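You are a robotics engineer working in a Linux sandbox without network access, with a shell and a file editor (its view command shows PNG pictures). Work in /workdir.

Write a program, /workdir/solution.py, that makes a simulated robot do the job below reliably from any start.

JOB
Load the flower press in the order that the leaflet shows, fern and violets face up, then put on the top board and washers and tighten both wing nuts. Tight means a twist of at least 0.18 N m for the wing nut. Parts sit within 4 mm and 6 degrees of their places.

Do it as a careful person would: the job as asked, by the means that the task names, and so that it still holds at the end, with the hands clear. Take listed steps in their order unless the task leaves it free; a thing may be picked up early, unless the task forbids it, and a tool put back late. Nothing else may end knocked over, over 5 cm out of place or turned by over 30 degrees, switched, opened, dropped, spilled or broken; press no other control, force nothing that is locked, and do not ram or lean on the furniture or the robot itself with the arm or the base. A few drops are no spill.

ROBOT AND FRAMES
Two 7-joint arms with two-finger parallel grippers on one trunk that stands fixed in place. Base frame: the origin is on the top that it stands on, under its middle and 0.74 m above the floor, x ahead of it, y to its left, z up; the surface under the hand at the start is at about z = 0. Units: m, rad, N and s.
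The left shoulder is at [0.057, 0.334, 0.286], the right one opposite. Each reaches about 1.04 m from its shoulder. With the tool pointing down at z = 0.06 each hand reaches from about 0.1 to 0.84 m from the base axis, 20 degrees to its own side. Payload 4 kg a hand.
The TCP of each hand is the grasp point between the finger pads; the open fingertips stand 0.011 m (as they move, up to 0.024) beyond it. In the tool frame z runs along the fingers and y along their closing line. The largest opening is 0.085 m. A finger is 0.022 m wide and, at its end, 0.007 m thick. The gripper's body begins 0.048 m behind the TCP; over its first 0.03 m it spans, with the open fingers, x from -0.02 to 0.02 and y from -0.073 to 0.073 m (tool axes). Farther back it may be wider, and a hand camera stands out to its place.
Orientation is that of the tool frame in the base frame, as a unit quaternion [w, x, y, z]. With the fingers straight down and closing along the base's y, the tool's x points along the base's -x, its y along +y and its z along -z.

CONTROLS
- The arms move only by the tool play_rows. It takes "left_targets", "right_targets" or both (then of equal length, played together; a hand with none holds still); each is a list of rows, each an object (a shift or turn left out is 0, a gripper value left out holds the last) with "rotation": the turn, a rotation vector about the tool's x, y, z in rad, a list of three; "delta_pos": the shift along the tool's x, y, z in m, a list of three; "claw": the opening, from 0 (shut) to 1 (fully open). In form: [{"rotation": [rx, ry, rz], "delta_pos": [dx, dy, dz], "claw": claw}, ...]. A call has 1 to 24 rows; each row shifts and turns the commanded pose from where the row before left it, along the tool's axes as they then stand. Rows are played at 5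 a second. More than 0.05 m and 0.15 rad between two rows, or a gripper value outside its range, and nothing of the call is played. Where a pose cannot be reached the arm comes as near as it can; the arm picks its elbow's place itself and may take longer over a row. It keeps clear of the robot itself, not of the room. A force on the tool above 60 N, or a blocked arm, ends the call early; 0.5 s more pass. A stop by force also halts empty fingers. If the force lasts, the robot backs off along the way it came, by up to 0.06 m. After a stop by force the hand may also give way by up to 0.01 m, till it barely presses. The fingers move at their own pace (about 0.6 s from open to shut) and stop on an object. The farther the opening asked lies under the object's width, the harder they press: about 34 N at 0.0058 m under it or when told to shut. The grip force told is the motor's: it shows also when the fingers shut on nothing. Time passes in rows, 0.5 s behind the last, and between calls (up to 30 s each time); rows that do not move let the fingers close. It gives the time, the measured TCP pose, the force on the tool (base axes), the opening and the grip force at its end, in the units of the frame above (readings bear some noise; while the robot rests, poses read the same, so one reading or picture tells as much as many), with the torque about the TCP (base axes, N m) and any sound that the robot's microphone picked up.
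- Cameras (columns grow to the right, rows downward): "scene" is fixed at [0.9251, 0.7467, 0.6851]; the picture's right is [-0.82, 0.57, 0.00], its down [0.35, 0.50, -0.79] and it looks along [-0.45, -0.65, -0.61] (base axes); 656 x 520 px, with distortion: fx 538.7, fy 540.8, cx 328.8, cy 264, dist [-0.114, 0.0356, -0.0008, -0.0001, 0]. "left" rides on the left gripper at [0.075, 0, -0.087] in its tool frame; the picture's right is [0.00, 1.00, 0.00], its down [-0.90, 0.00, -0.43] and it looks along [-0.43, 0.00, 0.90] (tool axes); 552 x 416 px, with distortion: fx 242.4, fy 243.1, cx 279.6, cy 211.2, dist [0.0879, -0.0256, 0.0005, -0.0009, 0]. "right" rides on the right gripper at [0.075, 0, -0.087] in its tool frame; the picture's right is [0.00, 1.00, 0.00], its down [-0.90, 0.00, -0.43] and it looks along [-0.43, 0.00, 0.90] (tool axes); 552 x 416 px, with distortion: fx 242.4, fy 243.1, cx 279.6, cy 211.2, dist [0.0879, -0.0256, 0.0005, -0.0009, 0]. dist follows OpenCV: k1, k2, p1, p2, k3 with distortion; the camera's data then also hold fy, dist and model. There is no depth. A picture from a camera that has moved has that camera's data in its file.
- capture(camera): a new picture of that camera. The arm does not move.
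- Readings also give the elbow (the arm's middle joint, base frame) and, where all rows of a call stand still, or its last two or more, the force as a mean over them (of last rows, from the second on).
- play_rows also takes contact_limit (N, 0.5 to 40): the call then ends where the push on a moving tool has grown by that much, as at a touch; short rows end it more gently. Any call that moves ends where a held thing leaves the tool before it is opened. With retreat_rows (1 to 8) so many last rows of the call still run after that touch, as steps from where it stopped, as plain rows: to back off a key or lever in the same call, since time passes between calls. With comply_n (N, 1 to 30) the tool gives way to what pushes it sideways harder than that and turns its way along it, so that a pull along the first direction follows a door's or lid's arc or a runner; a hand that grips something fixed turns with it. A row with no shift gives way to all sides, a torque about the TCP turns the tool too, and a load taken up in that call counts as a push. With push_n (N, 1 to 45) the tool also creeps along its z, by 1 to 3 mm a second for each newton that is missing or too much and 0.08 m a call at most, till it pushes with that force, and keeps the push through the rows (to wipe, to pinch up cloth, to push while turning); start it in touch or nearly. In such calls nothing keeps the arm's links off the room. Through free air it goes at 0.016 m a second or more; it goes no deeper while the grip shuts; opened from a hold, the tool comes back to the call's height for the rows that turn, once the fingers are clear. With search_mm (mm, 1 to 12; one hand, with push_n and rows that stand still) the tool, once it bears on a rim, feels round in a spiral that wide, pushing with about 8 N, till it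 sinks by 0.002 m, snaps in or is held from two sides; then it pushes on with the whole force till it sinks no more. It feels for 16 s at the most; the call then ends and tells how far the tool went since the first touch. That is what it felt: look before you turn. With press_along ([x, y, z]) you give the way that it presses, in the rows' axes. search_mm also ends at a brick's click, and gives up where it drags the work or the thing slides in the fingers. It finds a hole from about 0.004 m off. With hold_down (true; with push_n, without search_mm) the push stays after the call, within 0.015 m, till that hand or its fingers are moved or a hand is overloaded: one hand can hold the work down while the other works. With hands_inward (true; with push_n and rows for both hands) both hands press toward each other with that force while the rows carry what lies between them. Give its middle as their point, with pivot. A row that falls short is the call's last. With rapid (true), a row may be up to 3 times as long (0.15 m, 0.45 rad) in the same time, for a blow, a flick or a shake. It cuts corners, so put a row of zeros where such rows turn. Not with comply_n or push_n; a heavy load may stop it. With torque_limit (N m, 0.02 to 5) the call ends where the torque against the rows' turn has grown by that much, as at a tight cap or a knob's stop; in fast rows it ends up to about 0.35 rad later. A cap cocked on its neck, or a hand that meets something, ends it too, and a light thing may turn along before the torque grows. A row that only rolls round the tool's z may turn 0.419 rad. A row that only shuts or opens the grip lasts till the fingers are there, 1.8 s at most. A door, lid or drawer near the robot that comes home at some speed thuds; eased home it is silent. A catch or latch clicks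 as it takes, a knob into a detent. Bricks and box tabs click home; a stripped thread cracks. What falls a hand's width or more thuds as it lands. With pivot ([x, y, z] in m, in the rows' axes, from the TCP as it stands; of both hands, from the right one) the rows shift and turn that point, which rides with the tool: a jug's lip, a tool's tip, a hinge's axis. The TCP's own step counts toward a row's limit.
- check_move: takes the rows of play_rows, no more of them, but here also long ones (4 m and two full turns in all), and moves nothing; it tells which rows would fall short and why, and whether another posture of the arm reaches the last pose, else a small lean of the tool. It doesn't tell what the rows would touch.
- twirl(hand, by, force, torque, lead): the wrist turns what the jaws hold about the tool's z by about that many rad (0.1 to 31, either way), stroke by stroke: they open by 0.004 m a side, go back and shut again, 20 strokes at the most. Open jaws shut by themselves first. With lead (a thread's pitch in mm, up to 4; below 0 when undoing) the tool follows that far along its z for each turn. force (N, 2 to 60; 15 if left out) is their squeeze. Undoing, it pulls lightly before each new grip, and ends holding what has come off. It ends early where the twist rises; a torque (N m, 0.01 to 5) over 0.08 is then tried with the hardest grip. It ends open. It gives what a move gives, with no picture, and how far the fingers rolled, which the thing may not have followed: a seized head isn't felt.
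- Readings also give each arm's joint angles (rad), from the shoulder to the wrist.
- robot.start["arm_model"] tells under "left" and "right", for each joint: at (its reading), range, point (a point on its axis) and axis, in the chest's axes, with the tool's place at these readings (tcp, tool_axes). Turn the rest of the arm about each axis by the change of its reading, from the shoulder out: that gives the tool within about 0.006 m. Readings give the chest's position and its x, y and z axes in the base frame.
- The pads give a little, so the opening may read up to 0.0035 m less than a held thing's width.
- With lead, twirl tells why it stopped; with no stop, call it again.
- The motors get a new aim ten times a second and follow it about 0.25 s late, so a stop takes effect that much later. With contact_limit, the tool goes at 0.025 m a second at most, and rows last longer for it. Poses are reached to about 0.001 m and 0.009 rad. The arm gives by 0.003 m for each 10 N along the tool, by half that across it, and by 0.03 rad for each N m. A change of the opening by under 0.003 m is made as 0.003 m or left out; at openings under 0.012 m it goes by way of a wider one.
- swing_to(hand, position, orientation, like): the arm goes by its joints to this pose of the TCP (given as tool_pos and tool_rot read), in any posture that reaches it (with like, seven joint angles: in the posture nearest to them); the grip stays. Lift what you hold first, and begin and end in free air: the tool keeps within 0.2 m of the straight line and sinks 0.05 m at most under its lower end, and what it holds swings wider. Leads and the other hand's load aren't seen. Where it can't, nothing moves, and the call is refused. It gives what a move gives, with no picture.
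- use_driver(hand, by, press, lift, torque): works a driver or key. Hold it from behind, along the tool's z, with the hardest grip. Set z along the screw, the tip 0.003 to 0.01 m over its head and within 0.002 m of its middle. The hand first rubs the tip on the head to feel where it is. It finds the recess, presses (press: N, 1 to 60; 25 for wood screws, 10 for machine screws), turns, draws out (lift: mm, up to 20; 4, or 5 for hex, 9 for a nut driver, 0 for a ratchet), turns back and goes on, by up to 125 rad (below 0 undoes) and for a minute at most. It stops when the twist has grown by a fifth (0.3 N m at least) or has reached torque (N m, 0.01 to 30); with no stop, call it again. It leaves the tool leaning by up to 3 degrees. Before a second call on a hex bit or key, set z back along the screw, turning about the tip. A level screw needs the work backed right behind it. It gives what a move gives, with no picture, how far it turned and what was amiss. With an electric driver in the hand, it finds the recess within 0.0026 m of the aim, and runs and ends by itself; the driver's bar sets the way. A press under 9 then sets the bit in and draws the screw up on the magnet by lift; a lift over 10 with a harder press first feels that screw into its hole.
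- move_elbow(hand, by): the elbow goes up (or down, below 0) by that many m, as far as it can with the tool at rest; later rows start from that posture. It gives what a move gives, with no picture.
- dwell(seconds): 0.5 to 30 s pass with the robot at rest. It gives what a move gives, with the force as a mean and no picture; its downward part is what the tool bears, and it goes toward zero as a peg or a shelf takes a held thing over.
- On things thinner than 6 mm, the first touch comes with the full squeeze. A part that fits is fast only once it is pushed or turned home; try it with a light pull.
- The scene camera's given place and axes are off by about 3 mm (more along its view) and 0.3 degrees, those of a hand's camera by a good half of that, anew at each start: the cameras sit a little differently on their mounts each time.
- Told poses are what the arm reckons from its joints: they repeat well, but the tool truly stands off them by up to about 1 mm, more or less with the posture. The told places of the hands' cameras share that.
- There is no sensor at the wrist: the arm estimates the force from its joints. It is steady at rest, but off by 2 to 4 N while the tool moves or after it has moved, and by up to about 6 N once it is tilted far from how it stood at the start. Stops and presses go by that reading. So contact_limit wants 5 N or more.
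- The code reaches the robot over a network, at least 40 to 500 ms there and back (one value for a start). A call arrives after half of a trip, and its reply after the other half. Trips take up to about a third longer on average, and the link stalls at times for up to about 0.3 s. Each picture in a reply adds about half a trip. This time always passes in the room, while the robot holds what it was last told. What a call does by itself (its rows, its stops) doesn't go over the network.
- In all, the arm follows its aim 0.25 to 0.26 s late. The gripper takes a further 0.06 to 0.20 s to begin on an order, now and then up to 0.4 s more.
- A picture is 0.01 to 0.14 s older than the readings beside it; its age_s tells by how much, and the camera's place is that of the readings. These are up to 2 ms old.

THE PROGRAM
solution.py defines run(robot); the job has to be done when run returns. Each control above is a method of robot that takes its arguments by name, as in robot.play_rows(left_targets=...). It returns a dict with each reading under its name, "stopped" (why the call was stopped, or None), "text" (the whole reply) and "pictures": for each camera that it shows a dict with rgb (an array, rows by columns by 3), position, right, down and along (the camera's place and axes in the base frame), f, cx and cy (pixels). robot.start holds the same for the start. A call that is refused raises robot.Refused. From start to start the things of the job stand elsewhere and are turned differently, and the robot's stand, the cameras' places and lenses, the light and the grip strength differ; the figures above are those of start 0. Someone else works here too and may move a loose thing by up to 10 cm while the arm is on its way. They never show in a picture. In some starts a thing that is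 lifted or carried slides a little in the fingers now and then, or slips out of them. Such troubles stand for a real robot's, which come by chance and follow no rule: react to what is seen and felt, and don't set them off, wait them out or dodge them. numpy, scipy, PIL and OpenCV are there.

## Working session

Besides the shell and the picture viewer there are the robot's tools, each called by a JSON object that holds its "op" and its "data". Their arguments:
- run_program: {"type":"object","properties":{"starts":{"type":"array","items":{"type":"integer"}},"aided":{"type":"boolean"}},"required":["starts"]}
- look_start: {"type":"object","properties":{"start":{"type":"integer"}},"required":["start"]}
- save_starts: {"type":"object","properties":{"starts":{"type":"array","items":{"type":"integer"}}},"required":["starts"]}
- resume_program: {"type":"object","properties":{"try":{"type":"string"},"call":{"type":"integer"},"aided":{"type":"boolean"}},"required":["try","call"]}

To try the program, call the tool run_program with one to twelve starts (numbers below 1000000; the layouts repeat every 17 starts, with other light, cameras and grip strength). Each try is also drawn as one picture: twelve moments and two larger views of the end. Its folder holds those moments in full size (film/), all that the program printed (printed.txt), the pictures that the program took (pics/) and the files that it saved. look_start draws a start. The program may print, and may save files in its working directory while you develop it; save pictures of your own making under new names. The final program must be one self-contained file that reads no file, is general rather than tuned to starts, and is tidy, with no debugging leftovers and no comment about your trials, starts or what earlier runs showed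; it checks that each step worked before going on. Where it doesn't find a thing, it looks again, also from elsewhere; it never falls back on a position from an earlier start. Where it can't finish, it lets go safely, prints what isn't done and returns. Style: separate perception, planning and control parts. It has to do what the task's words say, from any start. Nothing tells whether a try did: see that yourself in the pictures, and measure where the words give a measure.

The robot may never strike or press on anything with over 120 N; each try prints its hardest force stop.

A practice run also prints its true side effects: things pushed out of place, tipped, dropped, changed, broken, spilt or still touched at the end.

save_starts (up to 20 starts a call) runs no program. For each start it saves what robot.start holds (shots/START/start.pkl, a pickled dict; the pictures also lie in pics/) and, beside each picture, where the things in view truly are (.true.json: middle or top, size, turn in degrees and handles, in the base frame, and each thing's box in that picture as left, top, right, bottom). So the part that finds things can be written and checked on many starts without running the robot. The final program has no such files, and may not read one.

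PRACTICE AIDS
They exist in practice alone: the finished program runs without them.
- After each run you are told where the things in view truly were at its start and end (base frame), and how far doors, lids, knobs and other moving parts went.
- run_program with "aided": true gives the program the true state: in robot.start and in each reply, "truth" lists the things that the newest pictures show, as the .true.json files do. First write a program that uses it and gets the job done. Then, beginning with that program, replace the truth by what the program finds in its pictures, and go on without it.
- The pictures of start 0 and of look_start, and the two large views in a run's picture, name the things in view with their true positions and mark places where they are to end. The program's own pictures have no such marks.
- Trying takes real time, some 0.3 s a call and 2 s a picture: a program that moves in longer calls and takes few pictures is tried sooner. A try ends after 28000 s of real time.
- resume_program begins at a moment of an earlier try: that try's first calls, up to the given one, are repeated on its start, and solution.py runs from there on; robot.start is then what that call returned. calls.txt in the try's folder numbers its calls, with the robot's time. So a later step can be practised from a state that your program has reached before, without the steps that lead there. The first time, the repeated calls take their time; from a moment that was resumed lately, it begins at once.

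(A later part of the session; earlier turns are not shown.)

```bash
cd /workdir && cat src/30_control.py src/41_skills.py
```

```text
# ======================================================================================
# Control: the arms
# ======================================================================================

MAX_ROWS = 24
TOUCH_FORCE = 7.0
TIGHTENING_TORQUE = 0.27             # half as much again as the job asks for
PARK_BEARING, PARK_DISTANCE = 0.8, 0.38


class NoWay(Trouble):
    """The arm cannot get to a pose; it has not moved."""


def rows_along(poses):
    """Rows for play_rows that lead through these poses."""
    axes = tool_axes(poses)
    return [{"delta_pos": (axes[i].T @ (poses[i + 1, :3] - poses[i, :3])).tolist(),
             "rotation": Rotation.from_matrix(axes[i].T @ axes[i + 1]).as_rotvec().tolist()}
            for i in range(len(poses) - 1)]


class Arm:
    """One arm with its camera. Rows are relative to the commanded pose, so that pose is tracked here."""

    def __init__(self, robot, name, readings, layout):
        self.robot, self.name, self.readings, self.layout = robot, name, readings, layout
        self.side = SIDES[name]
        self.offset = np.zeros(3)       # from the tool's readings to where its camera's told place puts it
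        self.command = np.zeros(6)
        self.command = self.pose
        self.mount = np.zeros(6)        # how the camera sits off its told place
        self.held = None                # what the fingers hold, in tool axes
        self.parked = False
        self.other = None

    def reading(self, name):
        return self.readings[f"{self.name}_{name}"]

    @property
    def pose(self):
        w, x, y, z = self.reading("tool_rot")
        axes = Rotation.from_quat([x, y, z, w]).as_matrix()
        return tool_pose(self.reading("tool_pos") + self.offset, axes, self.command[3])

    @property
    def frame(self):
        return tool_frame(self.pose)

    @property
    def gap(self):
        return self.reading("finger_gap")

    @property
    def roll(self):
        return np.pi - self.reading("joint angles")[6]

    def capsules(self):
        """The arm as it stands, for the other arm to keep clear of."""
        frame, root, spheres = self.frame, shoulder(self.side), hand_spheres(self.gap)[:-4]
        elbow, wrist = np.array(self.reading("elbow")), frame.to_world([0, 0, -HAND_LENGTH])
        links = [(root * [1, 1, 0], root, 0.048), (root, elbow, 0.047), (elbow, wrist, 0.047),
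                 (wrist, frame.to_world([0, 0, -0.17]), 0.047)]
        return links + [(at, at, radius) for at, radius in zip(frame.to_world(spheres[:, :3]), spheres[:, 3])]

    def planner(self, gap=None, alone=False):
        """A planner for this arm; alone, it assumes that the other arm will be parked."""
        others, root = self.other.capsules(), shoulder(-self.side)
        if alone:
            others = [others[0], (root, root + [0.09, 0.0, 0.41], 0.05)]
        load = LAYER_SIZE[self.held.kind][0] / 2 if self.held and self.held.kind in LAYER_SIZE else 0.0
        return Planner(self.side, self.layout, others, gap or self.gap, load)

    def look(self):
        view = View(self.robot.capture(camera=self.name)["pictures"][self.name])
        view.tool = TOOL_IN_CAMERA.carried_by(view.camera)
        correction = 0.5 * (view.tool.position - self.pose[:3])
        self.offset, self.command = self.offset + correction, shifted(self.command, correction)
        view.camera = view.camera.moved(self.mount[:3], self.mount[3:])
        return view.behind(*(view.tool.to_world(part) for part in finger_parts(self.gap)))

    def call(self, control, **arguments):
        try:
            reply = getattr(self.robot, control)(**arguments)
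        except self.robot.Refused as refusal:
            raise NoWay(f"the {self.name} arm refused {control}: {refusal}") from refusal
        self.readings.update(reply)
        if self.held and "left the tool" in (reply["stopped"] or ""):
            kind, self.held, self.command = self.held.kind, None, self.pose
            raise Trouble(f"the {kind} slipped out of the {self.name} hand")
        return reply

    def play(self, rows, **options):
        return self.call("play_rows", **{f"{self.name}_targets": rows}, **options)

    def move(self, waypoints, gap=None, step=ROW_SHIFT, **options):
        """Moves along straight legs. Returns why the move was stopped, or None."""
        self.parked = False
        poses = path_poses([self.command, *waypoints], step)
        if len(poses) == 1:
            poses = np.array([self.command, waypoints[-1]])
        rows = rows_along(poses)
        if gap is not None:
            rows[0]["claw"] = gap / MAX_GAP
        for first in range(0, len(rows), MAX_ROWS):
            stopped = self.play(rows[first:first + MAX_ROWS], **options)["stopped"]
            self.command = poses[min(first + MAX_ROWS, len(rows))].copy()
            error = self.pose - self.command
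            if stopped or np.linalg.norm(error[:3]) > 0.012 or np.abs(error[3:]).max() > 0.06:
                self.command = self.pose
                return stopped or "it fell short"
        self.command += error * np.repeat([0.9 if np.linalg.norm(error[:3]) > 0.0015 else 0.3, 0.3], 3)
        return None

    def near(self, pose):
        """The same pose with its yaw on the hand's present turn."""
        return np.array([*pose[:3], self.command[3] + wrap(pose[3] - self.command[3]), *pose[4:]])

    def go(self, *poses, gap=None, **options):
        """Goes straight through these nearby poses."""
        stopped = self.move([self.near(pose) for pose in poses], gap, **options)
        if stopped:
            raise Trouble(f"the {self.name} arm was stopped: {stopped}")

    def rise(self, height, gap=None):
        self.go(raised(self.command, height), gap=gap)

    def get_clear(self):
        """Lifts the hand off the table, aslant if the way straight up is barred."""
        for aside in [np.zeros(3), *ring(0.04, 0, 8)]:
            goal = shifted(self.command, aside + (TRAVEL_HEIGHT - self.command[2]) * UP)
            if self.command[2] < TRAVEL_HEIGHT - 0.015 and (not aside.any() or self.can_follow([goal])):
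                self.move([goal])

    def settle(self, pose):
        """Goes to a nearby pose as exactly as the arm can."""
        for _ in range(3):
            self.go(pose)
            error = self.pose - self.near(pose)
            if np.linalg.norm(error[:2]) < 0.0005 and abs(error[3]) < 0.006:
                break

    def lower(self, pose, step=0.005):
        """Goes down to a nearby pose, but stops at a touch. Returns how far above that pose it is."""
        self.move([self.near(pose)], step=step, contact_limit=TOUCH_FORCE)
        return self.pose[2] - pose[2]

    def feel_round(self):
        """Presses down lightly and searches in a spiral till what the hand holds sinks in."""
        self.play([{}, {}], push_n=4, search_mm=5, press_along=(-UP @ self.frame.axes).tolist())
        self.command = self.pose

    def can_follow(self, waypoints):
        """Asks the robot whether the arm would get along this way."""
        coarseness = max(1.0, path_rows([self.command, *waypoints]) / 18)
        poses = path_poses([self.command, *waypoints], ROW_SHIFT * coarseness, ROW_TURN * coarseness)
        return len(poses) == 1 or "every row is in reach" in self.robot.check_move(
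            **{f"{self.name}_targets": rows_along(poses)})["text"]

    def travel(self, goal, gap=None):
        """Goes to goal by a free way."""
        self.lift_elbow()
        planner = self.planner(max(self.gap, gap or 0.0))
        for waypoints in itertools.islice(planner.routes(self.command, self.roll, goal), 6):
            if self.can_follow(waypoints):
                stopped = self.move(waypoints, gap)
                if stopped:
                    raise Trouble(f"the {self.name} arm was stopped: {stopped}")
                return
        raise NoWay(f"the {self.name} arm finds no free way")

    def lift_elbow(self):
        """Brings a sagging elbow back up, where the planner takes it to be."""
        sag = reference_posture(self.side, self.pose[None])[0][0, 2] - self.reading("elbow")[2]
        if sag > 0.06 and self.pose[2] > 0.08:
            self.call("move_elbow", hand=self.name, by=float(sag - 0.01))
            self.command = self.pose

    def park(self):
        """Takes the hand up and aside, out of the other hand's way and of the scene camera's view."""
        if self.parked:
            return
        bearing = self.side * PARK_BEARING
        place = (shoulder(self.side) + PARK_DISTANCE * heading(bearing)) * [1, 1, 0] + HIGH_TRAVEL * UP
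        for roll in (np.clip(self.roll, 2.0, 2 * np.pi - 2.0), np.pi, self.roll):
            try:
                self.travel(np.array([*place, bearing + self.side * roll, 0, 0]))
                self.parked = True
                return
            except NoWay:
                continue
        raise NoWay(f"the {self.name} arm cannot get out of the way")

    def set_gap(self, gap):
        self.play([{"claw": gap / MAX_GAP}])

    def shut(self, width):
        """Closes the fingers on something of this width, in small steps so as not to knock it away."""
        gaps = np.arange(min(self.gap - 0.003, width + 0.005), width - 0.005, -0.0031)
        self.play([{"claw": gap / MAX_GAP} for gap in gaps] + [{"claw": 0.0}])
        self.play([{}, {}])

    def close_on(self, grasp):
        """Goes down to a grasp from just above it and shuts the fingers."""
        pose = grasp.pose
        self.go(raised(pose, 0.022), gap=grasp.opening)
        self.settle(raised(pose, 0.022))
        blocked = self.lower(raised(pose, 0.003 * grasp.feel)) > 0.003
        if grasp.feel and not blocked:
            retracted = (fingertip_depth(grasp.width) - fingertip_depth(self.gap)) * np.cos(pose[4])
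            height = self.lower(raised(pose, -retracted - 0.004), step=0.0012) - 0.004
            pose = raised(pose, np.clip(height + 0.0005, -0.002, 0.003))
            self.rise(0.008)
            self.settle(raised(pose, 0.003))
            self.go(pose)
        if not blocked:
            self.shut(grasp.width)
        if blocked or abs(self.gap - grasp.width) > 0.004:
            self.set_gap(grasp.opening)
            self.rise(0.05)
            raise Trouble("the fingers met something" if blocked else "the fingers did not shut on it squarely")

    def take_over(self, pose, width):
        """Goes in along the fingers and shuts them on what the other hand holds."""
        self.settle(backed(pose, 0.035))
        blocked = self.move([self.near(pose)], step=0.005, contact_limit=TOUCH_FORCE)
        if not blocked:
            self.shut(width)
        if blocked or abs(self.gap - width) > 0.003:
            self.set_gap(width + 0.014)
            self.go(backed(self.command, 0.07))
            raise Trouble("the hand did not get hold of what the other one offered")

    def sweep(self, start, end):
        """Goes down round a thing with open fingers and pushes it along the ground."""
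        self.go(raised(start, 0.022))
        if self.lower(start) < 0.003:
            self.move([self.near(end)], step=0.005, contact_limit=TOUCH_FORCE)
            self.go(shifted(self.command, 0.004 * unit(start[:3] - end[:3])))
        self.rise(0.06)

    def turn_tight(self):
        """Runs the nut between the fingers down its thread till it takes the tightening torque."""
        for _ in range(5):
            reply = self.call("twirl", hand=self.name, by=31, force=15, torque=TIGHTENING_TORQUE, lead=1000 * THREAD_PITCH)
            self.command = self.pose
            if "rose to the torque" in (reply["stopped"] or ""):
                return
        raise Trouble("the wing nut does not get tight")

    def hold(self, thing, pinch):
        """Notes what the fingers have shut on; they have centred it."""
        held = thing.seen_from(self.frame)
        held.position = held.position - [0, held.to_world(pinch * UP)[1], 0]
        if thing.kind == "washer":
            held = held.moved(np.zeros(3), np.arctan2(*(held.axes.T @ [-1, 0, 0])[1::-1]) * UP)
        elif thing.kind == "wing nut" and by_its_foot(held):
            flat = np.cross(UP, held.axes.T @ [0, np.sign(held.axes[1, 2]), 0])
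            held = held.moved(pinch * UP, flat).moved(-pinch * UP, np.zeros(3))
        self.held = held

    def let_go(self, spare=0.014):
        self.held = None
        self.set_gap(min(MAX_GAP, self.gap + spare))
        self.play([{}])


@dataclass(eq=False)
class Option:
    """One way to do a step. It begins at the first of the free poses and goes on to those at the work."""
    arm: Arm
    free: list
    work: list = field(default_factory=list)
    cost: float = 0.0
    gap: float = None
    detail: object = None


def ranked(options, together=False, keep_off=()):
    """Yields the options that the arms can do, the best first."""
    @cache
    def planner(arm, gap):
        made = arm.planner(gap, alone=not together)
        made.other_arm += keep_off
        return made

    def price(option):
        arm = option.arm
        poses = option.free + option.work
        return (option.cost + planner(arm, option.gap).effort(arm.command, arm.roll, option.free or poses[:1])
                + reach_strain(arm.side, poses[-1]) + 15 * (arm.parked and not arm.other.parked))

    for option in sorted(options, key=price):
        checks = planner(option.arm, option.gap)
        if all(checks.allows(np.array(poses), poses is option.work) for poses in (option.free, option.work) if poses):
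            yield option


def begin(options, together=False):
    """Takes an arm to the beginning of the first of these options that it can get to, and returns that one.

    The other arm is parked first, unless the two are to work together.
    """
    for option in itertools.islice(options, 10):
        try:
            if not together:
                option.arm.other.park()
            option.arm.travel(option.free[0], option.gap)
            return option
        except NoWay:
            continue
    raise NoWay("no arm can get there")


# ======================================================================================
# The job: taking things and putting them on the press
# ======================================================================================

HOVER = 0.005                           # between the studs' tips and what is about to go over them
PROBES = [(0, 0), (1.3, 0), (-1.3, 0), (0, 1.1), (0, -1.1), (2.5, 0), (-2.5, 0)]    # millimetres, in tool axes


class NotThere(Trouble):
    """A closer look does not show the thing that was expected."""


class BadGrip(Trouble):
    """A held thing does not sit in the fingers as it should."""


def aligned(a, b, angle):
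    return np.abs([wrap(a[3] - b[3]), a[4] - b[4], a[5] - b[5]]).max() < angle


class Hands:
    """The skills: each one looks before it acts and raises Trouble when it does not work out."""

    def __init__(self, arms, layout, scout):
        self.arms, self.layout, self.scout = arms, layout, scout

    def lift(self, arm, thing, grasp):
        arm.close_on(grasp)
        arm.hold(thing, grasp.pinch)
        arm.go(raised(arm.command, 0.02), raised(arm.command, max(0.03, 0.09 - arm.command[2])))

    def take_layer(self, layer):
        """Takes the layer that is thought to lie there. Returns the arm."""
        layout = self.layout
        for _ in range(4):
            options = [Option(arm, [raised(grasp.pose, 0.085)], [grasp.pose], grasp.cost, grasp.opening)
                       for grasp in layer_grasps(layer, layout) for arm in self.arms]
            arm = begin(ranked(options)).arm
            seen = self.measure_layer(arm, layer)
            layout.layers[:] = [other for other in layout.layers if other is not layer] + [seen] * bool(seen)
            if seen is None:
                raise NotThere(f"the {layer.kind} is not where it was")
            layer, grasps = seen, sorted(layer_grasps(seen, layout), key=lambda grasp: grasp.cost)
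            for grasp in grasps:
                if (aligned(grasp.pose, arm.command, 0.15) and np.linalg.norm((grasp.pose - arm.command)[:2]) < 0.025
                        and arm.planner(grasp.opening).allows(grasp.pose, at_work=True)):
                    layout.layers.remove(layer)
                    self.lift(arm, layer, grasp)
                    return arm
        raise Trouble(f"the {layer.kind} cannot be taken as it lies")

    def measure_layer(self, arm, guess):
        views = [arm.look()]
        layer = recognise_box(views, self.layout.leaflet, guess, LYING + [0, 0, 0.004, 0, 0, 0])
        if layer and layer.score > 0.8:
            return layer
        here = arm.command.copy()
        with suppress(NoWay):
            begin(ranked([Option(arm, [shifted(here, side * heading(here[3] + np.pi / 2) + 0.02 * UP)]) for side in (0.07, -0.07)]))
            views.append(arm.look())
            arm.travel(here)
        return recognise_box(views, self.layout.leaflet, layer or guess, ANYHOW)

    def first_looks(self, spot):
        looks = [np.array([*(middle_of(spot) + 0.015 * UP), yaw, pitch, 0])
                 for yaw in ALL_YAWS for pitch in (0, 0.35, -0.35, 0.7)]
        return [Option(arm, pair, cost=40 * abs(look[4]) + 2 * rank, gap=0.065)
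                for look in looks for arm in self.arms for rank, pair in enumerate(look_pairs(look))]

    def take_brass(self, spot, kind):
        """Takes the washer or nut that is thought to lie there. Returns the arm."""
        part, options = spot, self.first_looks(spot)
        for looks in range(7):
            option = begin(ranked(options))
            arm, part = option.arm, self.measure_brass(option.arm, part, option.free[1])
            if part.kind != kind:
                raise NotThere(f"this is no {kind}")
            options, at_hand = [], []
            for grasp in brass_grasps(part, self.layout):
                work, pairs = [grasp.pose, raised(grasp.pose, 0.03)], look_pairs(grasp.pose)
                options += [Option(hand, pair, work, grasp.cost + 2 * rank, 0.065)
                            for hand in self.arms for rank, pair in enumerate(pairs)]
                if aligned(grasp.pose, arm.command, 0.2) and np.linalg.norm((pairs[0][1] - arm.command)[:3]) < 0.03:
                    at_hand.append(Option(arm, [], work, grasp.cost - 15 * (1 + looks), grasp.opening, grasp))
            best = next(ranked(options + at_hand), None)
            if best in at_hand:
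                self.scout.brass.remove(part)
                if kind == "washer" and part.position[2] > RACK_SIZE[2] + 0.004:
                    self.layout.pegs.append(part.position + 0.004 * UP)
                self.lift(arm, part, best.detail)
                return arm
            if best is None:
                self.sweep_free(part)
                options = self.first_looks(part)
        raise Trouble(f"the {kind} cannot be taken as it lies")

    def sweep_free(self, part):
        """Pushes a part that the fingers cannot get at to where they can."""
        option = begin(ranked([Option(arm, [raised(start, 0.06)], [start, end, raised(end, 0.07)], cost, SWEEP_GAP)
                               for cost, start, end in sweeps(part, self.layout) for arm in self.arms]))
        start, end = option.work[:2]
        option.arm.sweep(start, end)
        part.position = part.position + 0.7 * (end - start)[:3]

    def measure_brass(self, arm, guess, second_pose):
        """Looks at a brass part from here and from a second pose, and notes what it is and how it lies."""
        known = self.scout.brass
        known.remove(guess)
        expected = middle_of(guess)
        views = [arm.look()]
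        spots = [spot for spot in find_brass(views[0], self.layout.leaflet, expected[2])
                 if spot.score > 0.2 and apart(spot, guess) < 0.13 and all(apart(spot, other) > 0.012 for other in known)]
        if spots:
            found = middle_of(min(spots, key=lambda spot: apart(spot, guess)))
            follow = shifted(second_pose, found - expected)
            if np.linalg.norm(found - expected) > 0.012 and arm.planner().allows(follow):
                second_pose = follow
            arm.go(second_pose)
            views.append(arm.look())
            part = self.layout.settled(fit_brass(views, found), views[1].eye)
            if part.score > 0.6:
                known.append(part)
                return part
        raise NotThere("no brass part lies where one was expected")

    def hand_over(self, giver):
        """Passes a nut that is held by its foot to the other hand, which takes it by its wing tips. Returns that arm."""
        taker, hold, options = giver.other, tip_hold(giver.held), []
        for cost, pose in meeting_poses(giver.side):
            taking = next(ranked([Option(taker, [backed(pose, 0.07)], [pose], gap=NUT_SPAN + 0.014)]), None)
            if taking:
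                offered = pose_for(giver.held, hold.carried_by(tool_frame(pose)))
                options.append(Option(giver, [offered, backed(offered, 0.07)], cost=cost, detail=taking))
        begin(iter([begin(ranked(options)).detail]), together=True)
        self.watch_held(giver)
        nut = giver.held.carried_by(giver.frame)
        taker.take_over(pose_for(hold, nut), NUT_SPAN)
        taker.hold(nut, WING_TIP_HEIGHT)
        giver.let_go(0.008)
        giver.go(backed(giver.command, 0.07))
        return taker

    def watch_held(self, arm):
        """Looks at what the hand holds and follows a slide. Returns the view, and how far the thing had slid."""
        view, before = arm.look(), arm.held
        guess = before.carried_by(view.tool)
        if before.kind in LAYER_SIZE:
            thing = fit_box([view], guess, HELD)
            found = thing.score > 0.45
        else:
            washers = [corners_of(self.layout.seat("washer", self.layout.stack_top, end)) for end in (0, 1)]
            thing = follow_brass(view.behind(*washers * (before.kind == "wing nut")), guess)
            found = thing.score > 0.5
        if not found:
            raise BadGrip(f"the {before.kind} does not sit in the fingers as it should")
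        arm.held = thing.seen_from(view.tool)
        return view.behind(corners_of(thing)), np.linalg.norm(corners_of(thing) - corners_of(guess), axis=1).max()

    def pose_over(self, arm, underside, end, turned):
        return pose_for(arm.held, self.layout.seat(arm.held.kind, underside, end, turned))

    def carry_to_press(self, arm, final_height, end):
        """Measures the press and brings what the hand holds above it. Returns the turn that it will go on with."""
        for _ in range(3):
            press, options = self.layout.press, []
            for turned in np.pi / 2 * np.arange(4):
                hover, down = (self.pose_over(arm, height, end, turned) for height in (STUD_TOP + HOVER, final_height))
                if abs(wrap(hover[3] - press.yaw, np.pi)) < np.pi / 4:
                    outward = end is not None and heading(hover[3]) @ (hover[:3] - press.position) < 0
                    lookouts = cross_lookouts(press) if end is None else [press_lookout(press, hover[3])]
                    options += [Option(arm, [lookout, raised(hover, 0.025)], [hover, down],
                                       10 * outward + 6 * (rank > 1), detail=turned) for rank, lookout in enumerate(lookouts)]
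            turned = begin(ranked(options)).detail
            if self.scout.measure_press(self.watch_held(arm)[0]):
                arm.travel(self.pose_over(arm, STUD_TOP + HOVER + 0.025, end, turned))
                return turned
            if self.layout.press is press:
                break
        raise Trouble("the press is not where it was")

    def thread_on(self, arm, final_height, end, turned):
        """Lowers what the hand holds over the studs, feeling round if it misses, and lets go."""
        for probe in PROBES:
            arm.go(self.pose_over(arm, STUD_TOP + HOVER, end, turned))
            self.watch_held(arm)
            aside = arm.frame.axes @ [*probe, 0] / 1000
            arm.settle(shifted(self.pose_over(arm, STUD_TOP + HOVER, end, turned), aside))
            goal = shifted(self.pose_over(arm, final_height, end, turned), aside)
            if arm.lower(goal, step=0.003) > 0.005 and end is not None:
                arm.feel_round()
            went_down = arm.pose[2] - goal[2] < 0.005
            if went_down and (end is None or self.watch_held(arm)[1] < 0.004):
                arm.let_go()
                arm.go(raised(arm.command, 0.03), raised(arm.command, TRAVEL_HEIGHT - arm.command[2]))
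                return
            arm.rise(0.016 if went_down else HOVER)
        raise Trouble(f"the {arm.held.kind} does not go over the studs")

    def release_height(self, arm):
        """As low over the stack as the underside of a held thing gets without the fingertips touching."""
        overhang = fingertip_depth(arm.gap) - corners_of(arm.held)[:, 2].max()
        return self.layout.stack_top + 0.001 + (0.0 if arm.held.kind == "top board" else max(overhang, 0.0))

    def place_layer(self, arm):
        turned = self.carry_to_press(arm, self.release_height(arm), None)
        self.thread_on(arm, self.release_height(arm), None, turned)

    def place_brass(self, arm, end):
        is_nut = arm.held.kind == "wing nut"
        final_height = STUD_TOP - FREE_RUN - 0.002 if is_nut else self.release_height(arm)
        turned = self.carry_to_press(arm, final_height, end)
        self.scout.pinpoint_stud(self.watch_held(arm)[0], end, is_nut)
        self.thread_on(arm, final_height, end, turned)

    def seen_on_stud(self, views, kind, end):
        """The washer or the nut on a stud, if these views show it there; else None."""
        layout = self.layout
        if kind == "washer":
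            guesses = [layout.seat(kind, layout.stack_top, end)]
        else:
            guesses = [layout.seat(kind, height, end, turned) for turned in ALL_YAWS[:12]
                       for height in (STUD_TOP - FREE_RUN - 0.001, layout.stack_top + WASHER_THICKNESS)]
        patches = [Patch(view, middle_of(guesses[0])) for view in views]
        guess = max(guesses, key=lambda guess: sum(patch.support(guess) for patch in patches))
        part = refine_brass(patches, guess, np.array([0.002, 0.002, 0.002, 0, 0, 0.2 * (kind != "washer")]))
        wings = part.to_world([[(side * out, 0, up) for out, up in (WING_OUTLINE[2:5] * 0.9)] for side in (1, -1)])
        has_wings = kind == "washer" or patches[0].evidence_at(wings).mean(axis=1).min() > -0.2
        return part if part.score > 0.45 and has_wings and apart(part, guess) < 0.006 else None

    def put_aside(self, arm):
        """Sets what the hand holds down on a rack; a nut upright, or so that the next grasp can do that."""
        with suppress(BadGrip):
            self.watch_held(arm)
        others = [part.position for part in self.scout.brass]
        ways = (nut_set_downs(arm.held, arm.gap, self.layout, others) if arm.held.kind == "wing nut"
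                else flat_set_downs(arm.held, self.layout, others))
        self.set_down(arm, begin(ranked([Option(arm, [raised(pose, 0.06)], [pose], cost) for cost, pose in ways])).work[0])

    def set_down(self, arm, pose):
        arm.go(raised(pose, 0.02))
        arm.lower(raised(pose, -0.001), step=0.002)
        thing = arm.held.carried_by(arm.frame)
        (self.layout.layers if thing.kind in LAYER_SIZE else self.scout.brass).append(thing)
        arm.let_go()
        arm.go(raised(arm.command, 0.03), raised(arm.command, 0.07))

    def hold_press(self, holder, end):
        """Holds the press by its top board, at the far end from this stud."""
        layout = self.layout
        for _ in range(3):
            stud = studs_of(layout.press)[end]
            options = [Option(holder, [press_lookout(layout.press, grasp.pose[3])], [raised(grasp.pose, 0.05), grasp.pose],
                              grasp.cost, grasp.opening, index)
                       for index, grasp in enumerate(holding_grasps(layout, stud))]
            sweep = turning_sweep(holder.other.side, stud)
            options = [option for option in ranked(options)
                       if next(ranked([Option(holder, [], option.work[1:], gap=option.gap)], keep_off=sweep), None)]
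            index = begin(iter(options)).detail
            if self.scout.measure_press(holder.look()):
                grasp = holding_grasps(layout, studs_of(layout.press)[end])[index]
                holder.travel(raised(grasp.pose, 0.05))
                holder.close_on(grasp)
                return
        raise Trouble("the press does not stay in its place")

    def measure_nut_on_stud(self, worker, end):
        above = studs_of(self.layout.press)[end] + 0.02 * UP
        options = [Option(worker, pair, cost=6 * rank, gap=0.06) for yaw in ALL_YAWS[::2]
                   for rank, pair in enumerate(look_pairs(np.array([*above, yaw, 0, 0])))]
        second_pose = begin(ranked(options, together=True), together=True).free[1]
        views = [worker.look()]
        worker.go(second_pose)
        nut = self.seen_on_stud(views + [worker.look()], "wing nut", end)
        if nut is None:
            raise NotThere("the wing nut is not on its stud")
        return nut

    def grip_nut_on_stud(self, worker, nut):
        tool_position = nut.to_world((WING_TIP_HEIGHT + fingertip_depth(NUT_SPAN) - 0.007) * UP)
        grasps = [Grasp(np.array([*tool_position, nut.yaw + side * np.pi / 2, 0, 0]), NUT_SPAN, NUT_SPAN + 0.012)
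                  for side in (1, -1)]
        options = [Option(worker, [raised(grasp.pose, 0.035)], [grasp.pose], gap=grasp.opening, detail=grasp)
                   for grasp in grasps]
        worker.close_on(begin(ranked(options, together=True), together=True).detail)
```

```bash
cd /workdir && cat src/40_scout.py src/42_job.py
```

```text
# ======================================================================================
# The job: looking for things
# ======================================================================================

SURVEY_SPOTS = [np.array([x, y, 0.0]) for x in (0.45, 0.2, 0.7) for y in (0.0, 0.32, -0.32)]
ALL_YAWS = np.radians(np.arange(0, 360, 15))


def apart(a, b):
    return np.linalg.norm((a.position - b.position)[:2])


class Scout:
    """Moves the cameras to find things, and keeps the layout up to date."""

    def __init__(self, robot, arms, layout):
        self.robot, self.arms, self.layout = robot, arms, layout
        self.brass = []                 # washers and nuts that still lie about

    def view_of(self, target, distance):
        options = [Option(arm, [viewpoint(target, distance, yaw, pitch)], cost=20 * abs(pitch - 0.3))
                   for arm in self.arms for yaw in ALL_YAWS[::2] for pitch in (0.44, 0.2, -0.1)]
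        return begin(ranked(options)).arm.look()

    def overviews(self, near=SURVEY_SPOTS[0]):
        """Yields pictures of the table: the scene camera's, then the hands' from one place after another."""
        for arm in self.arms:
            arm.park()
        yield View(self.robot.capture(camera="scene")["pictures"]["scene"])
        for spot in sorted(SURVEY_SPOTS, key=lambda spot: np.linalg.norm(spot - near)):
            with suppress(NoWay):
                yield self.view_of(spot, 0.40 + 0.5 * self.layout.floor)

    def survey(self):
        """Finds the leaflet, the racks, the press and the layers. Returns the layers' order."""
        layout, order = self.layout, None
        kinds = [kind for kind, count in LAYER_COUNT.items() for _ in range(count)]
        for view in self.overviews():
            if order is None:
                leaflet = find_leaflet(view)
                if leaflet.score > 0.65:
                    layout.leaflet, layout.floor = leaflet, 0.0
                    reading, doubt = read_leaflet(view, leaflet, kinds)
                    order = reading if doubt < 3.5 else None
            self.note_boxes(view)
            if order and layout.press and len(layout.racks) == 2:
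                return order
        raise Trouble("the leaflet, the press or a rack is not to be seen")

    def note_boxes(self, view):
        layout = self.layout
        for rack in find_boxes(view, layout.leaflet, "rack", RACK_SIZE[2], 2, (*LAYER_SIZE, "wood", "dark")):
            if rack.score > 0.68 and all(apart(rack, known) > 0.2 for known in layout.racks):
                layout.racks.append(fit_box([view], rack))
        if layout.press is None:
            for press in find_boxes(view, layout.leaflet, "press base", BASE_SIZE[2], 3):
                if press.score > 0.68 and not self.rack_under(press):
                    layout.press = fit_box([view], press)
                    break
        for kind, count in LAYER_COUNT.items():
            for layer in find_boxes(view, layout.leaflet, kind, RAIL_TOP + LAYER_SIZE[kind][2], count + 2):
                known = [other for other in layout.layers if other.kind == kind]
                if (layer.score > 0.5 and self.rack_under(layer) and len(known) < count
                        and all(apart(layer, other) > 0.04 for other in layout.layers)):
                    layer = fit_box([view], layer)
                    layout.layers += [layer] if layer.score > 0.4 else []
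        for rack in layout.racks:
            if sum(rack.to_local(layer.position)[0] for layer in layout.layers if self.rack_under(layer) is rack) < 0:
                rack.axes = rack.axes @ turn_z(np.pi)

    def rack_under(self, thing):
        return next((rack for rack in self.layout.racks
                     if (np.abs(rack.to_local(thing.position)[:2]) < np.array(RACK_SIZE[:2]) / 2).all()), None)

    def calibrate(self, arm):
        """Learns how a hand's camera sits, by looking at the press from two opposite sides."""
        for _ in range(3):
            press = self.layout.press
            lookouts = [press_lookout(press, press.yaw + turned) for turned in (0, np.pi)] + cross_lookouts(press)[:2]
            option = begin(ranked([Option(arm, [a, b], cost=30 * np.cos(a[3] - b[3]))
                                   for a, b in itertools.permutations(lookouts, 2)]))
            views = [arm.look()]
            arm.travel(option.free[1])
            views.append(arm.look())
            found = [recognise_box([view], self.layout.leaflet, press, LYING + [0, 0, 0.005, 0, 0, 0]) for view in views]
            if all(found) and apart(*found) < 0.012:
                guess = Body.level(*found[1].position[:2], BASE_SIZE[2], found[1].yaw, press.kind)
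                arm.mount = fit_mount(views, guess)
                self.layout.press = fit_box(views, guess)
                return
            self.search_press()
        raise Trouble("the press base is not to be seen from close by")

    def search_press(self):
        layout = self.layout
        for view in self.overviews(layout.press.position):
            found = find_boxes(view, layout.leaflet, "press base", BASE_SIZE[2], 3, map(material_of, layout.stack))
            found = [press for press in found if press.score > 0.55 and apart(press, layout.press) < 0.15]
            if found:
                layout.press = Body.level(*found[0].position, layout.press.yaw + wrap(found[0].yaw - layout.press.yaw, np.pi),
                                          "press base")
                return
        raise Trouble("the press is not to be seen")

    def measure_press(self, view):
        """Updates the press's place from a view from above. Returns whether the view was good for that."""
        layout, before = self.layout, self.layout.press
        closed = "top board" in layout.stack

        def fitted(guess):
            layout.press = Body.level(*guess.position, before.yaw + wrap(guess.yaw - before.yaw, np.pi), before.kind)
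            covered = layout.nut_spaces() if closed else [corners_of(layout.top_of_press)] * bool(layout.stack)
            guess = Body(layout.press.position, layout.press.axes, "closed press" if closed else before.kind)
            press = fit_box([view.behind(*covered)], guess, LYING + [0, 0, 0.0005, 0, 0, 0], 0.006)
            layout.press = Body.level(*press.position[:2], BASE_SIZE[2], press.yaw, before.kind, press.score)
            return press.score > 0.6

        if fitted(before):
            return apart(layout.press, before) < 0.004 or fitted(layout.press)
        nearby = find_boxes(view, layout.leaflet, before.kind, BASE_SIZE[2], 2, map(material_of, layout.stack))
        if not any(apart(guess, before) < 0.14 and fitted(guess) for guess in nearby):
            layout.press = before
        return False

    def locate_press(self):
        """Measures the press with an empty hand's camera. Returns the last view."""
        layout = self.layout
        for _ in range(4):
            before = layout.press
            view = begin(ranked([Option(arm, [press_lookout(before, before.yaw + turned)], gap=0.07)
                                 for arm in self.arms for turned in (0, np.pi)])).arm.look()
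            if self.measure_press(view):
                return view
            if layout.press is before:
                self.search_press()
        raise Trouble("the press is not to be seen from close by")

    def note_stacked(self, view, kind):
        """Adds a layer of this kind to the stack if the view shows it lying flat on top. Returns whether it does."""
        layout, press = self.layout, self.layout.press
        layout.stack.append(kind)
        check = has_its_colour if kind == "top board" else lies_at
        if self.measure_press(view) and check(view, layout.top_of_press):
            return True
        layout.stack.pop()
        layout.press = press
        return False

    def pinpoint_stud(self, view, end, has_washer):
        """Corrects the closed press's place by a close view of one stud, or of the washer on it."""
        layout = self.layout
        guess = stud = layout.seat("stud", STUD_TOP, end)
        if has_washer:
            guess = layout.seat("washer", layout.stack_top, end)
            patch = Patch(view.behind(corners_of(stud)), middle_of(guess))
        else:
            patch = Patch(view, middle_of(stud), steel_evidence)
        found = refine_brass([patch], guess, np.array([0.001, 0.001, 0, 0, 0, 0]))
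        if found.score > 0.4 and apart(found, guess) < 0.0025:
            layout.press.position = layout.press.position + found.position - guess.position
        return found

    def search_layer(self, kind, near):
        """Yields places where a layer of this kind may lie, other than in the stack."""
        layout, tried = self.layout, []
        for view in self.overviews(near):
            for layer in find_boxes(view, layout.leaflet, kind, RAIL_TOP, LAYER_COUNT[kind] + 2):
                on_press = apart(layer, layout.press) < 0.03 and abs(wrap(layer.yaw - layout.press.yaw, np.pi)) < 0.2
                stacked = on_press and material_of(kind) in ["wood", *layout.stack][-1:]
                if layer.score > 0.45 and not stacked and all(apart(layer, other) > 0.02 for other in tried):
                    tried.append(layer)
                    yield fit_box([view], layer)

    def note_brass(self, view):
        """Adds the brass things that this view shows away from the press. Returns the new ones."""
        fresh = [spot for spot in find_brass(view, self.layout.leaflet)
                 if spot.score > 0.4 and all(apart(spot, known) > 0.02 for known in self.brass)
                 and min(np.linalg.norm(np.cross(stud - 0.01 * UP - view.eye, unit(spot.position - view.eye)))
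                         for stud in studs_of(self.layout.press)) > 0.02
                 and box_distance(spot.position, self.layout.press, [0.06, 0.03, 0.03]) > 0]
        self.brass += fresh
        return fresh

    def survey_racks(self):
        """Measures the emptied racks from close by and notes the brass parts on and round them."""
        for index, rack in enumerate(self.layout.racks):
            with suppress(NoWay):
                view = self.view_of(rack.to_world([-0.05, 0, 0]), 0.36)
                rack = fit_box([view], rack, reach=0.02)
                if rack.score > 0.4:
                    self.layout.racks[index] = rack
                self.note_brass(view)

    def search_brass(self, kind, near):
        """Yields places where a washer or a wing nut may lie, the likeliest first."""
        def likeliest(spots):
            return sorted(spots, key=lambda spot: (spot.kind != kind) - spot.score + np.linalg.norm(spot.position - near))

        yield from likeliest([spot for spot in self.brass if spot.kind == kind])
        for view in self.overviews(near):
            yield from likeliest(self.note_brass(view))
            yield from likeliest([spot for spot in self.brass if spot.kind == kind])


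# ======================================================================================
# The job: its steps in order
# ======================================================================================

ATTEMPTS = 7


class Job:
    def __init__(self, robot):
        self.layout = Layout(floor=LEAFLET_LENGTH * np.cos(LEAFLET_LEAN) + 0.01)
        readings = dict(robot.start)
        self.arms = [Arm(robot, name, readings, self.layout) for name in SIDES]
        self.arms[0].other, self.arms[1].other = self.arms[::-1]
        self.scout = Scout(robot, self.arms, self.layout)
        self.hands = Hands(self.arms, self.layout, self.scout)
        self.order = None

    def prepare(self, again):
        for arm in self.arms:
            if not again:
                arm.rise(HIGH_TRAVEL - arm.command[2])
        self.order = self.order or self.scout.survey()
        for arm in self.arms:
            if not arm.mount.any():
                self.scout.calibrate(arm)

    def take(self, places, take_at):
        for place in places:
            with suppress(NotThere):
                return take_at(place)
        raise Trouble("it is nowhere to be seen")

    def load_layer(self, again, kind):
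        layout, scout = self.layout, self.scout
        if again and scout.note_stacked(scout.locate_press(), kind):
            return
        busy = min(self.arms, key=lambda arm: arm.parked)
        known = sorted((layer for layer in layout.layers if layer.kind == kind),
                       key=lambda layer: np.linalg.norm(layer.position - shoulder(busy.side)))
        arm = self.take(itertools.chain(known, scout.search_layer(kind, busy.command[:3])), self.hands.take_layer)
        self.hands.place_layer(arm)
        if not scout.note_stacked(arm.look(), kind):
            raise Trouble(f"the {kind} does not lie flat on the stack")

    def put_on_stud(self, again, kind, filled):
        hands = self.hands
        if again:
            view = self.scout.locate_press()
            landed = {end for end in {0, 1} - filled if hands.seen_on_stud([view], kind, end)}
            if landed:
                return filled.update(landed)
        near = min(self.arms, key=lambda arm: arm.parked).command[:3]
        for _ in range(4):
            arm = self.take(self.scout.search_brass(kind, near), lambda spot: hands.take_brass(spot, kind))
            if kind == "wing nut" and by_its_foot(arm.held):
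                arm = hands.hand_over(arm)
            if kind == "washer" or abs(upright_pitch(arm.held)) < 0.4:
                break
            hands.put_aside(arm)
            near = self.scout.brass[-1].position
        else:
            raise Trouble("the wing nut does not stand up")
        studs = studs_of(self.layout.press)
        end = min({0, 1} - filled, key=lambda end: np.linalg.norm(studs[end] - shoulder(arm.side)))
        hands.place_brass(arm, end)
        if not hands.seen_on_stud([arm.look()], kind, end):
            raise Trouble(f"the {kind} is not on its stud")
        filled.add(end)

    def tighten(self, again, end):
        hands, studs = self.hands, studs_of(self.layout.press)
        worker = max(self.arms, key=lambda arm: (studs[end] - studs[1 - end]) @ unit(shoulder(arm.side) - studs[end]))
        hands.hold_press(worker.other, end)
        hands.grip_nut_on_stud(worker, hands.measure_nut_on_stud(worker, end))
        worker.turn_tight()
        worker.rise(0.06)
        nut = hands.measure_nut_on_stud(worker, end)
        worker.park()
        worker.other.let_go(0.02)
        worker.other.rise(0.08)
        if nut.position[2] > self.layout.stack_top + WASHER_THICKNESS + 0.003:
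            raise Trouble("the wing nut has stuck above its washer")

    def recover(self):
        """Empties the hands and lifts them clear."""
        for arm in sorted(self.arms, key=lambda arm: -arm.command[2]):
            if not arm.held and arm.reading("finger_force") > 5:
                arm.let_go()
            arm.get_clear()
        for arm in self.arms:
            if arm.held:
                self.hands.put_aside(arm)

    def persist(self, step, *arguments):
        """Does a step, and after a trouble does it again from empty hands."""
        for attempt in range(ATTEMPTS):
            try:
                self.recover()
                return step(attempt > 0, *arguments)
            except (Trouble, ValueError, cv2.error) as trouble:
                print(f"Trouble: {trouble}.")
        raise Trouble(f"a step failed {ATTEMPTS} times")

    def load_layers(self):
        for kind in self.order:
            self.persist(self.load_layer, kind)

    def put_on_both(self, kind):
        filled = set()
        while len(filled) < 2:
            self.persist(self.put_on_stud, kind, filled)

    def tighten_both(self):
        """The first nut is tightened once more, since the second may have eased it."""
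        for end in (0, 1, 0):
            self.persist(self.tighten, end)

    def leave(self):
        with suppress(Trouble):
            self.recover()
        for arm in self.arms:
            with suppress(Trouble):
                arm.park()

    def do(self):
        stages = [("finding the things", lambda: self.persist(self.prepare)),
                  ("loading the layers and the top board", self.load_layers),
                  ("finding the washers and the wing nuts", self.scout.survey_racks),
                  ("putting on the washers", lambda: self.put_on_both("washer")),
                  ("putting on the wing nuts", lambda: self.put_on_both("wing nut")),
                  ("tightening the wing nuts", self.tighten_both)]
        try:
            while stages:
                stages[0][1]()
                stages.pop(0)
            print("Done: the press is loaded and both wing nuts are tight.")
        except Trouble as trouble:
            print(f"Giving up, as {trouble}. Not done: {', '.join(name for name, _ in stages)}.")
        finally:
            self.leave()


def run(robot):
    Job(robot).do()
```

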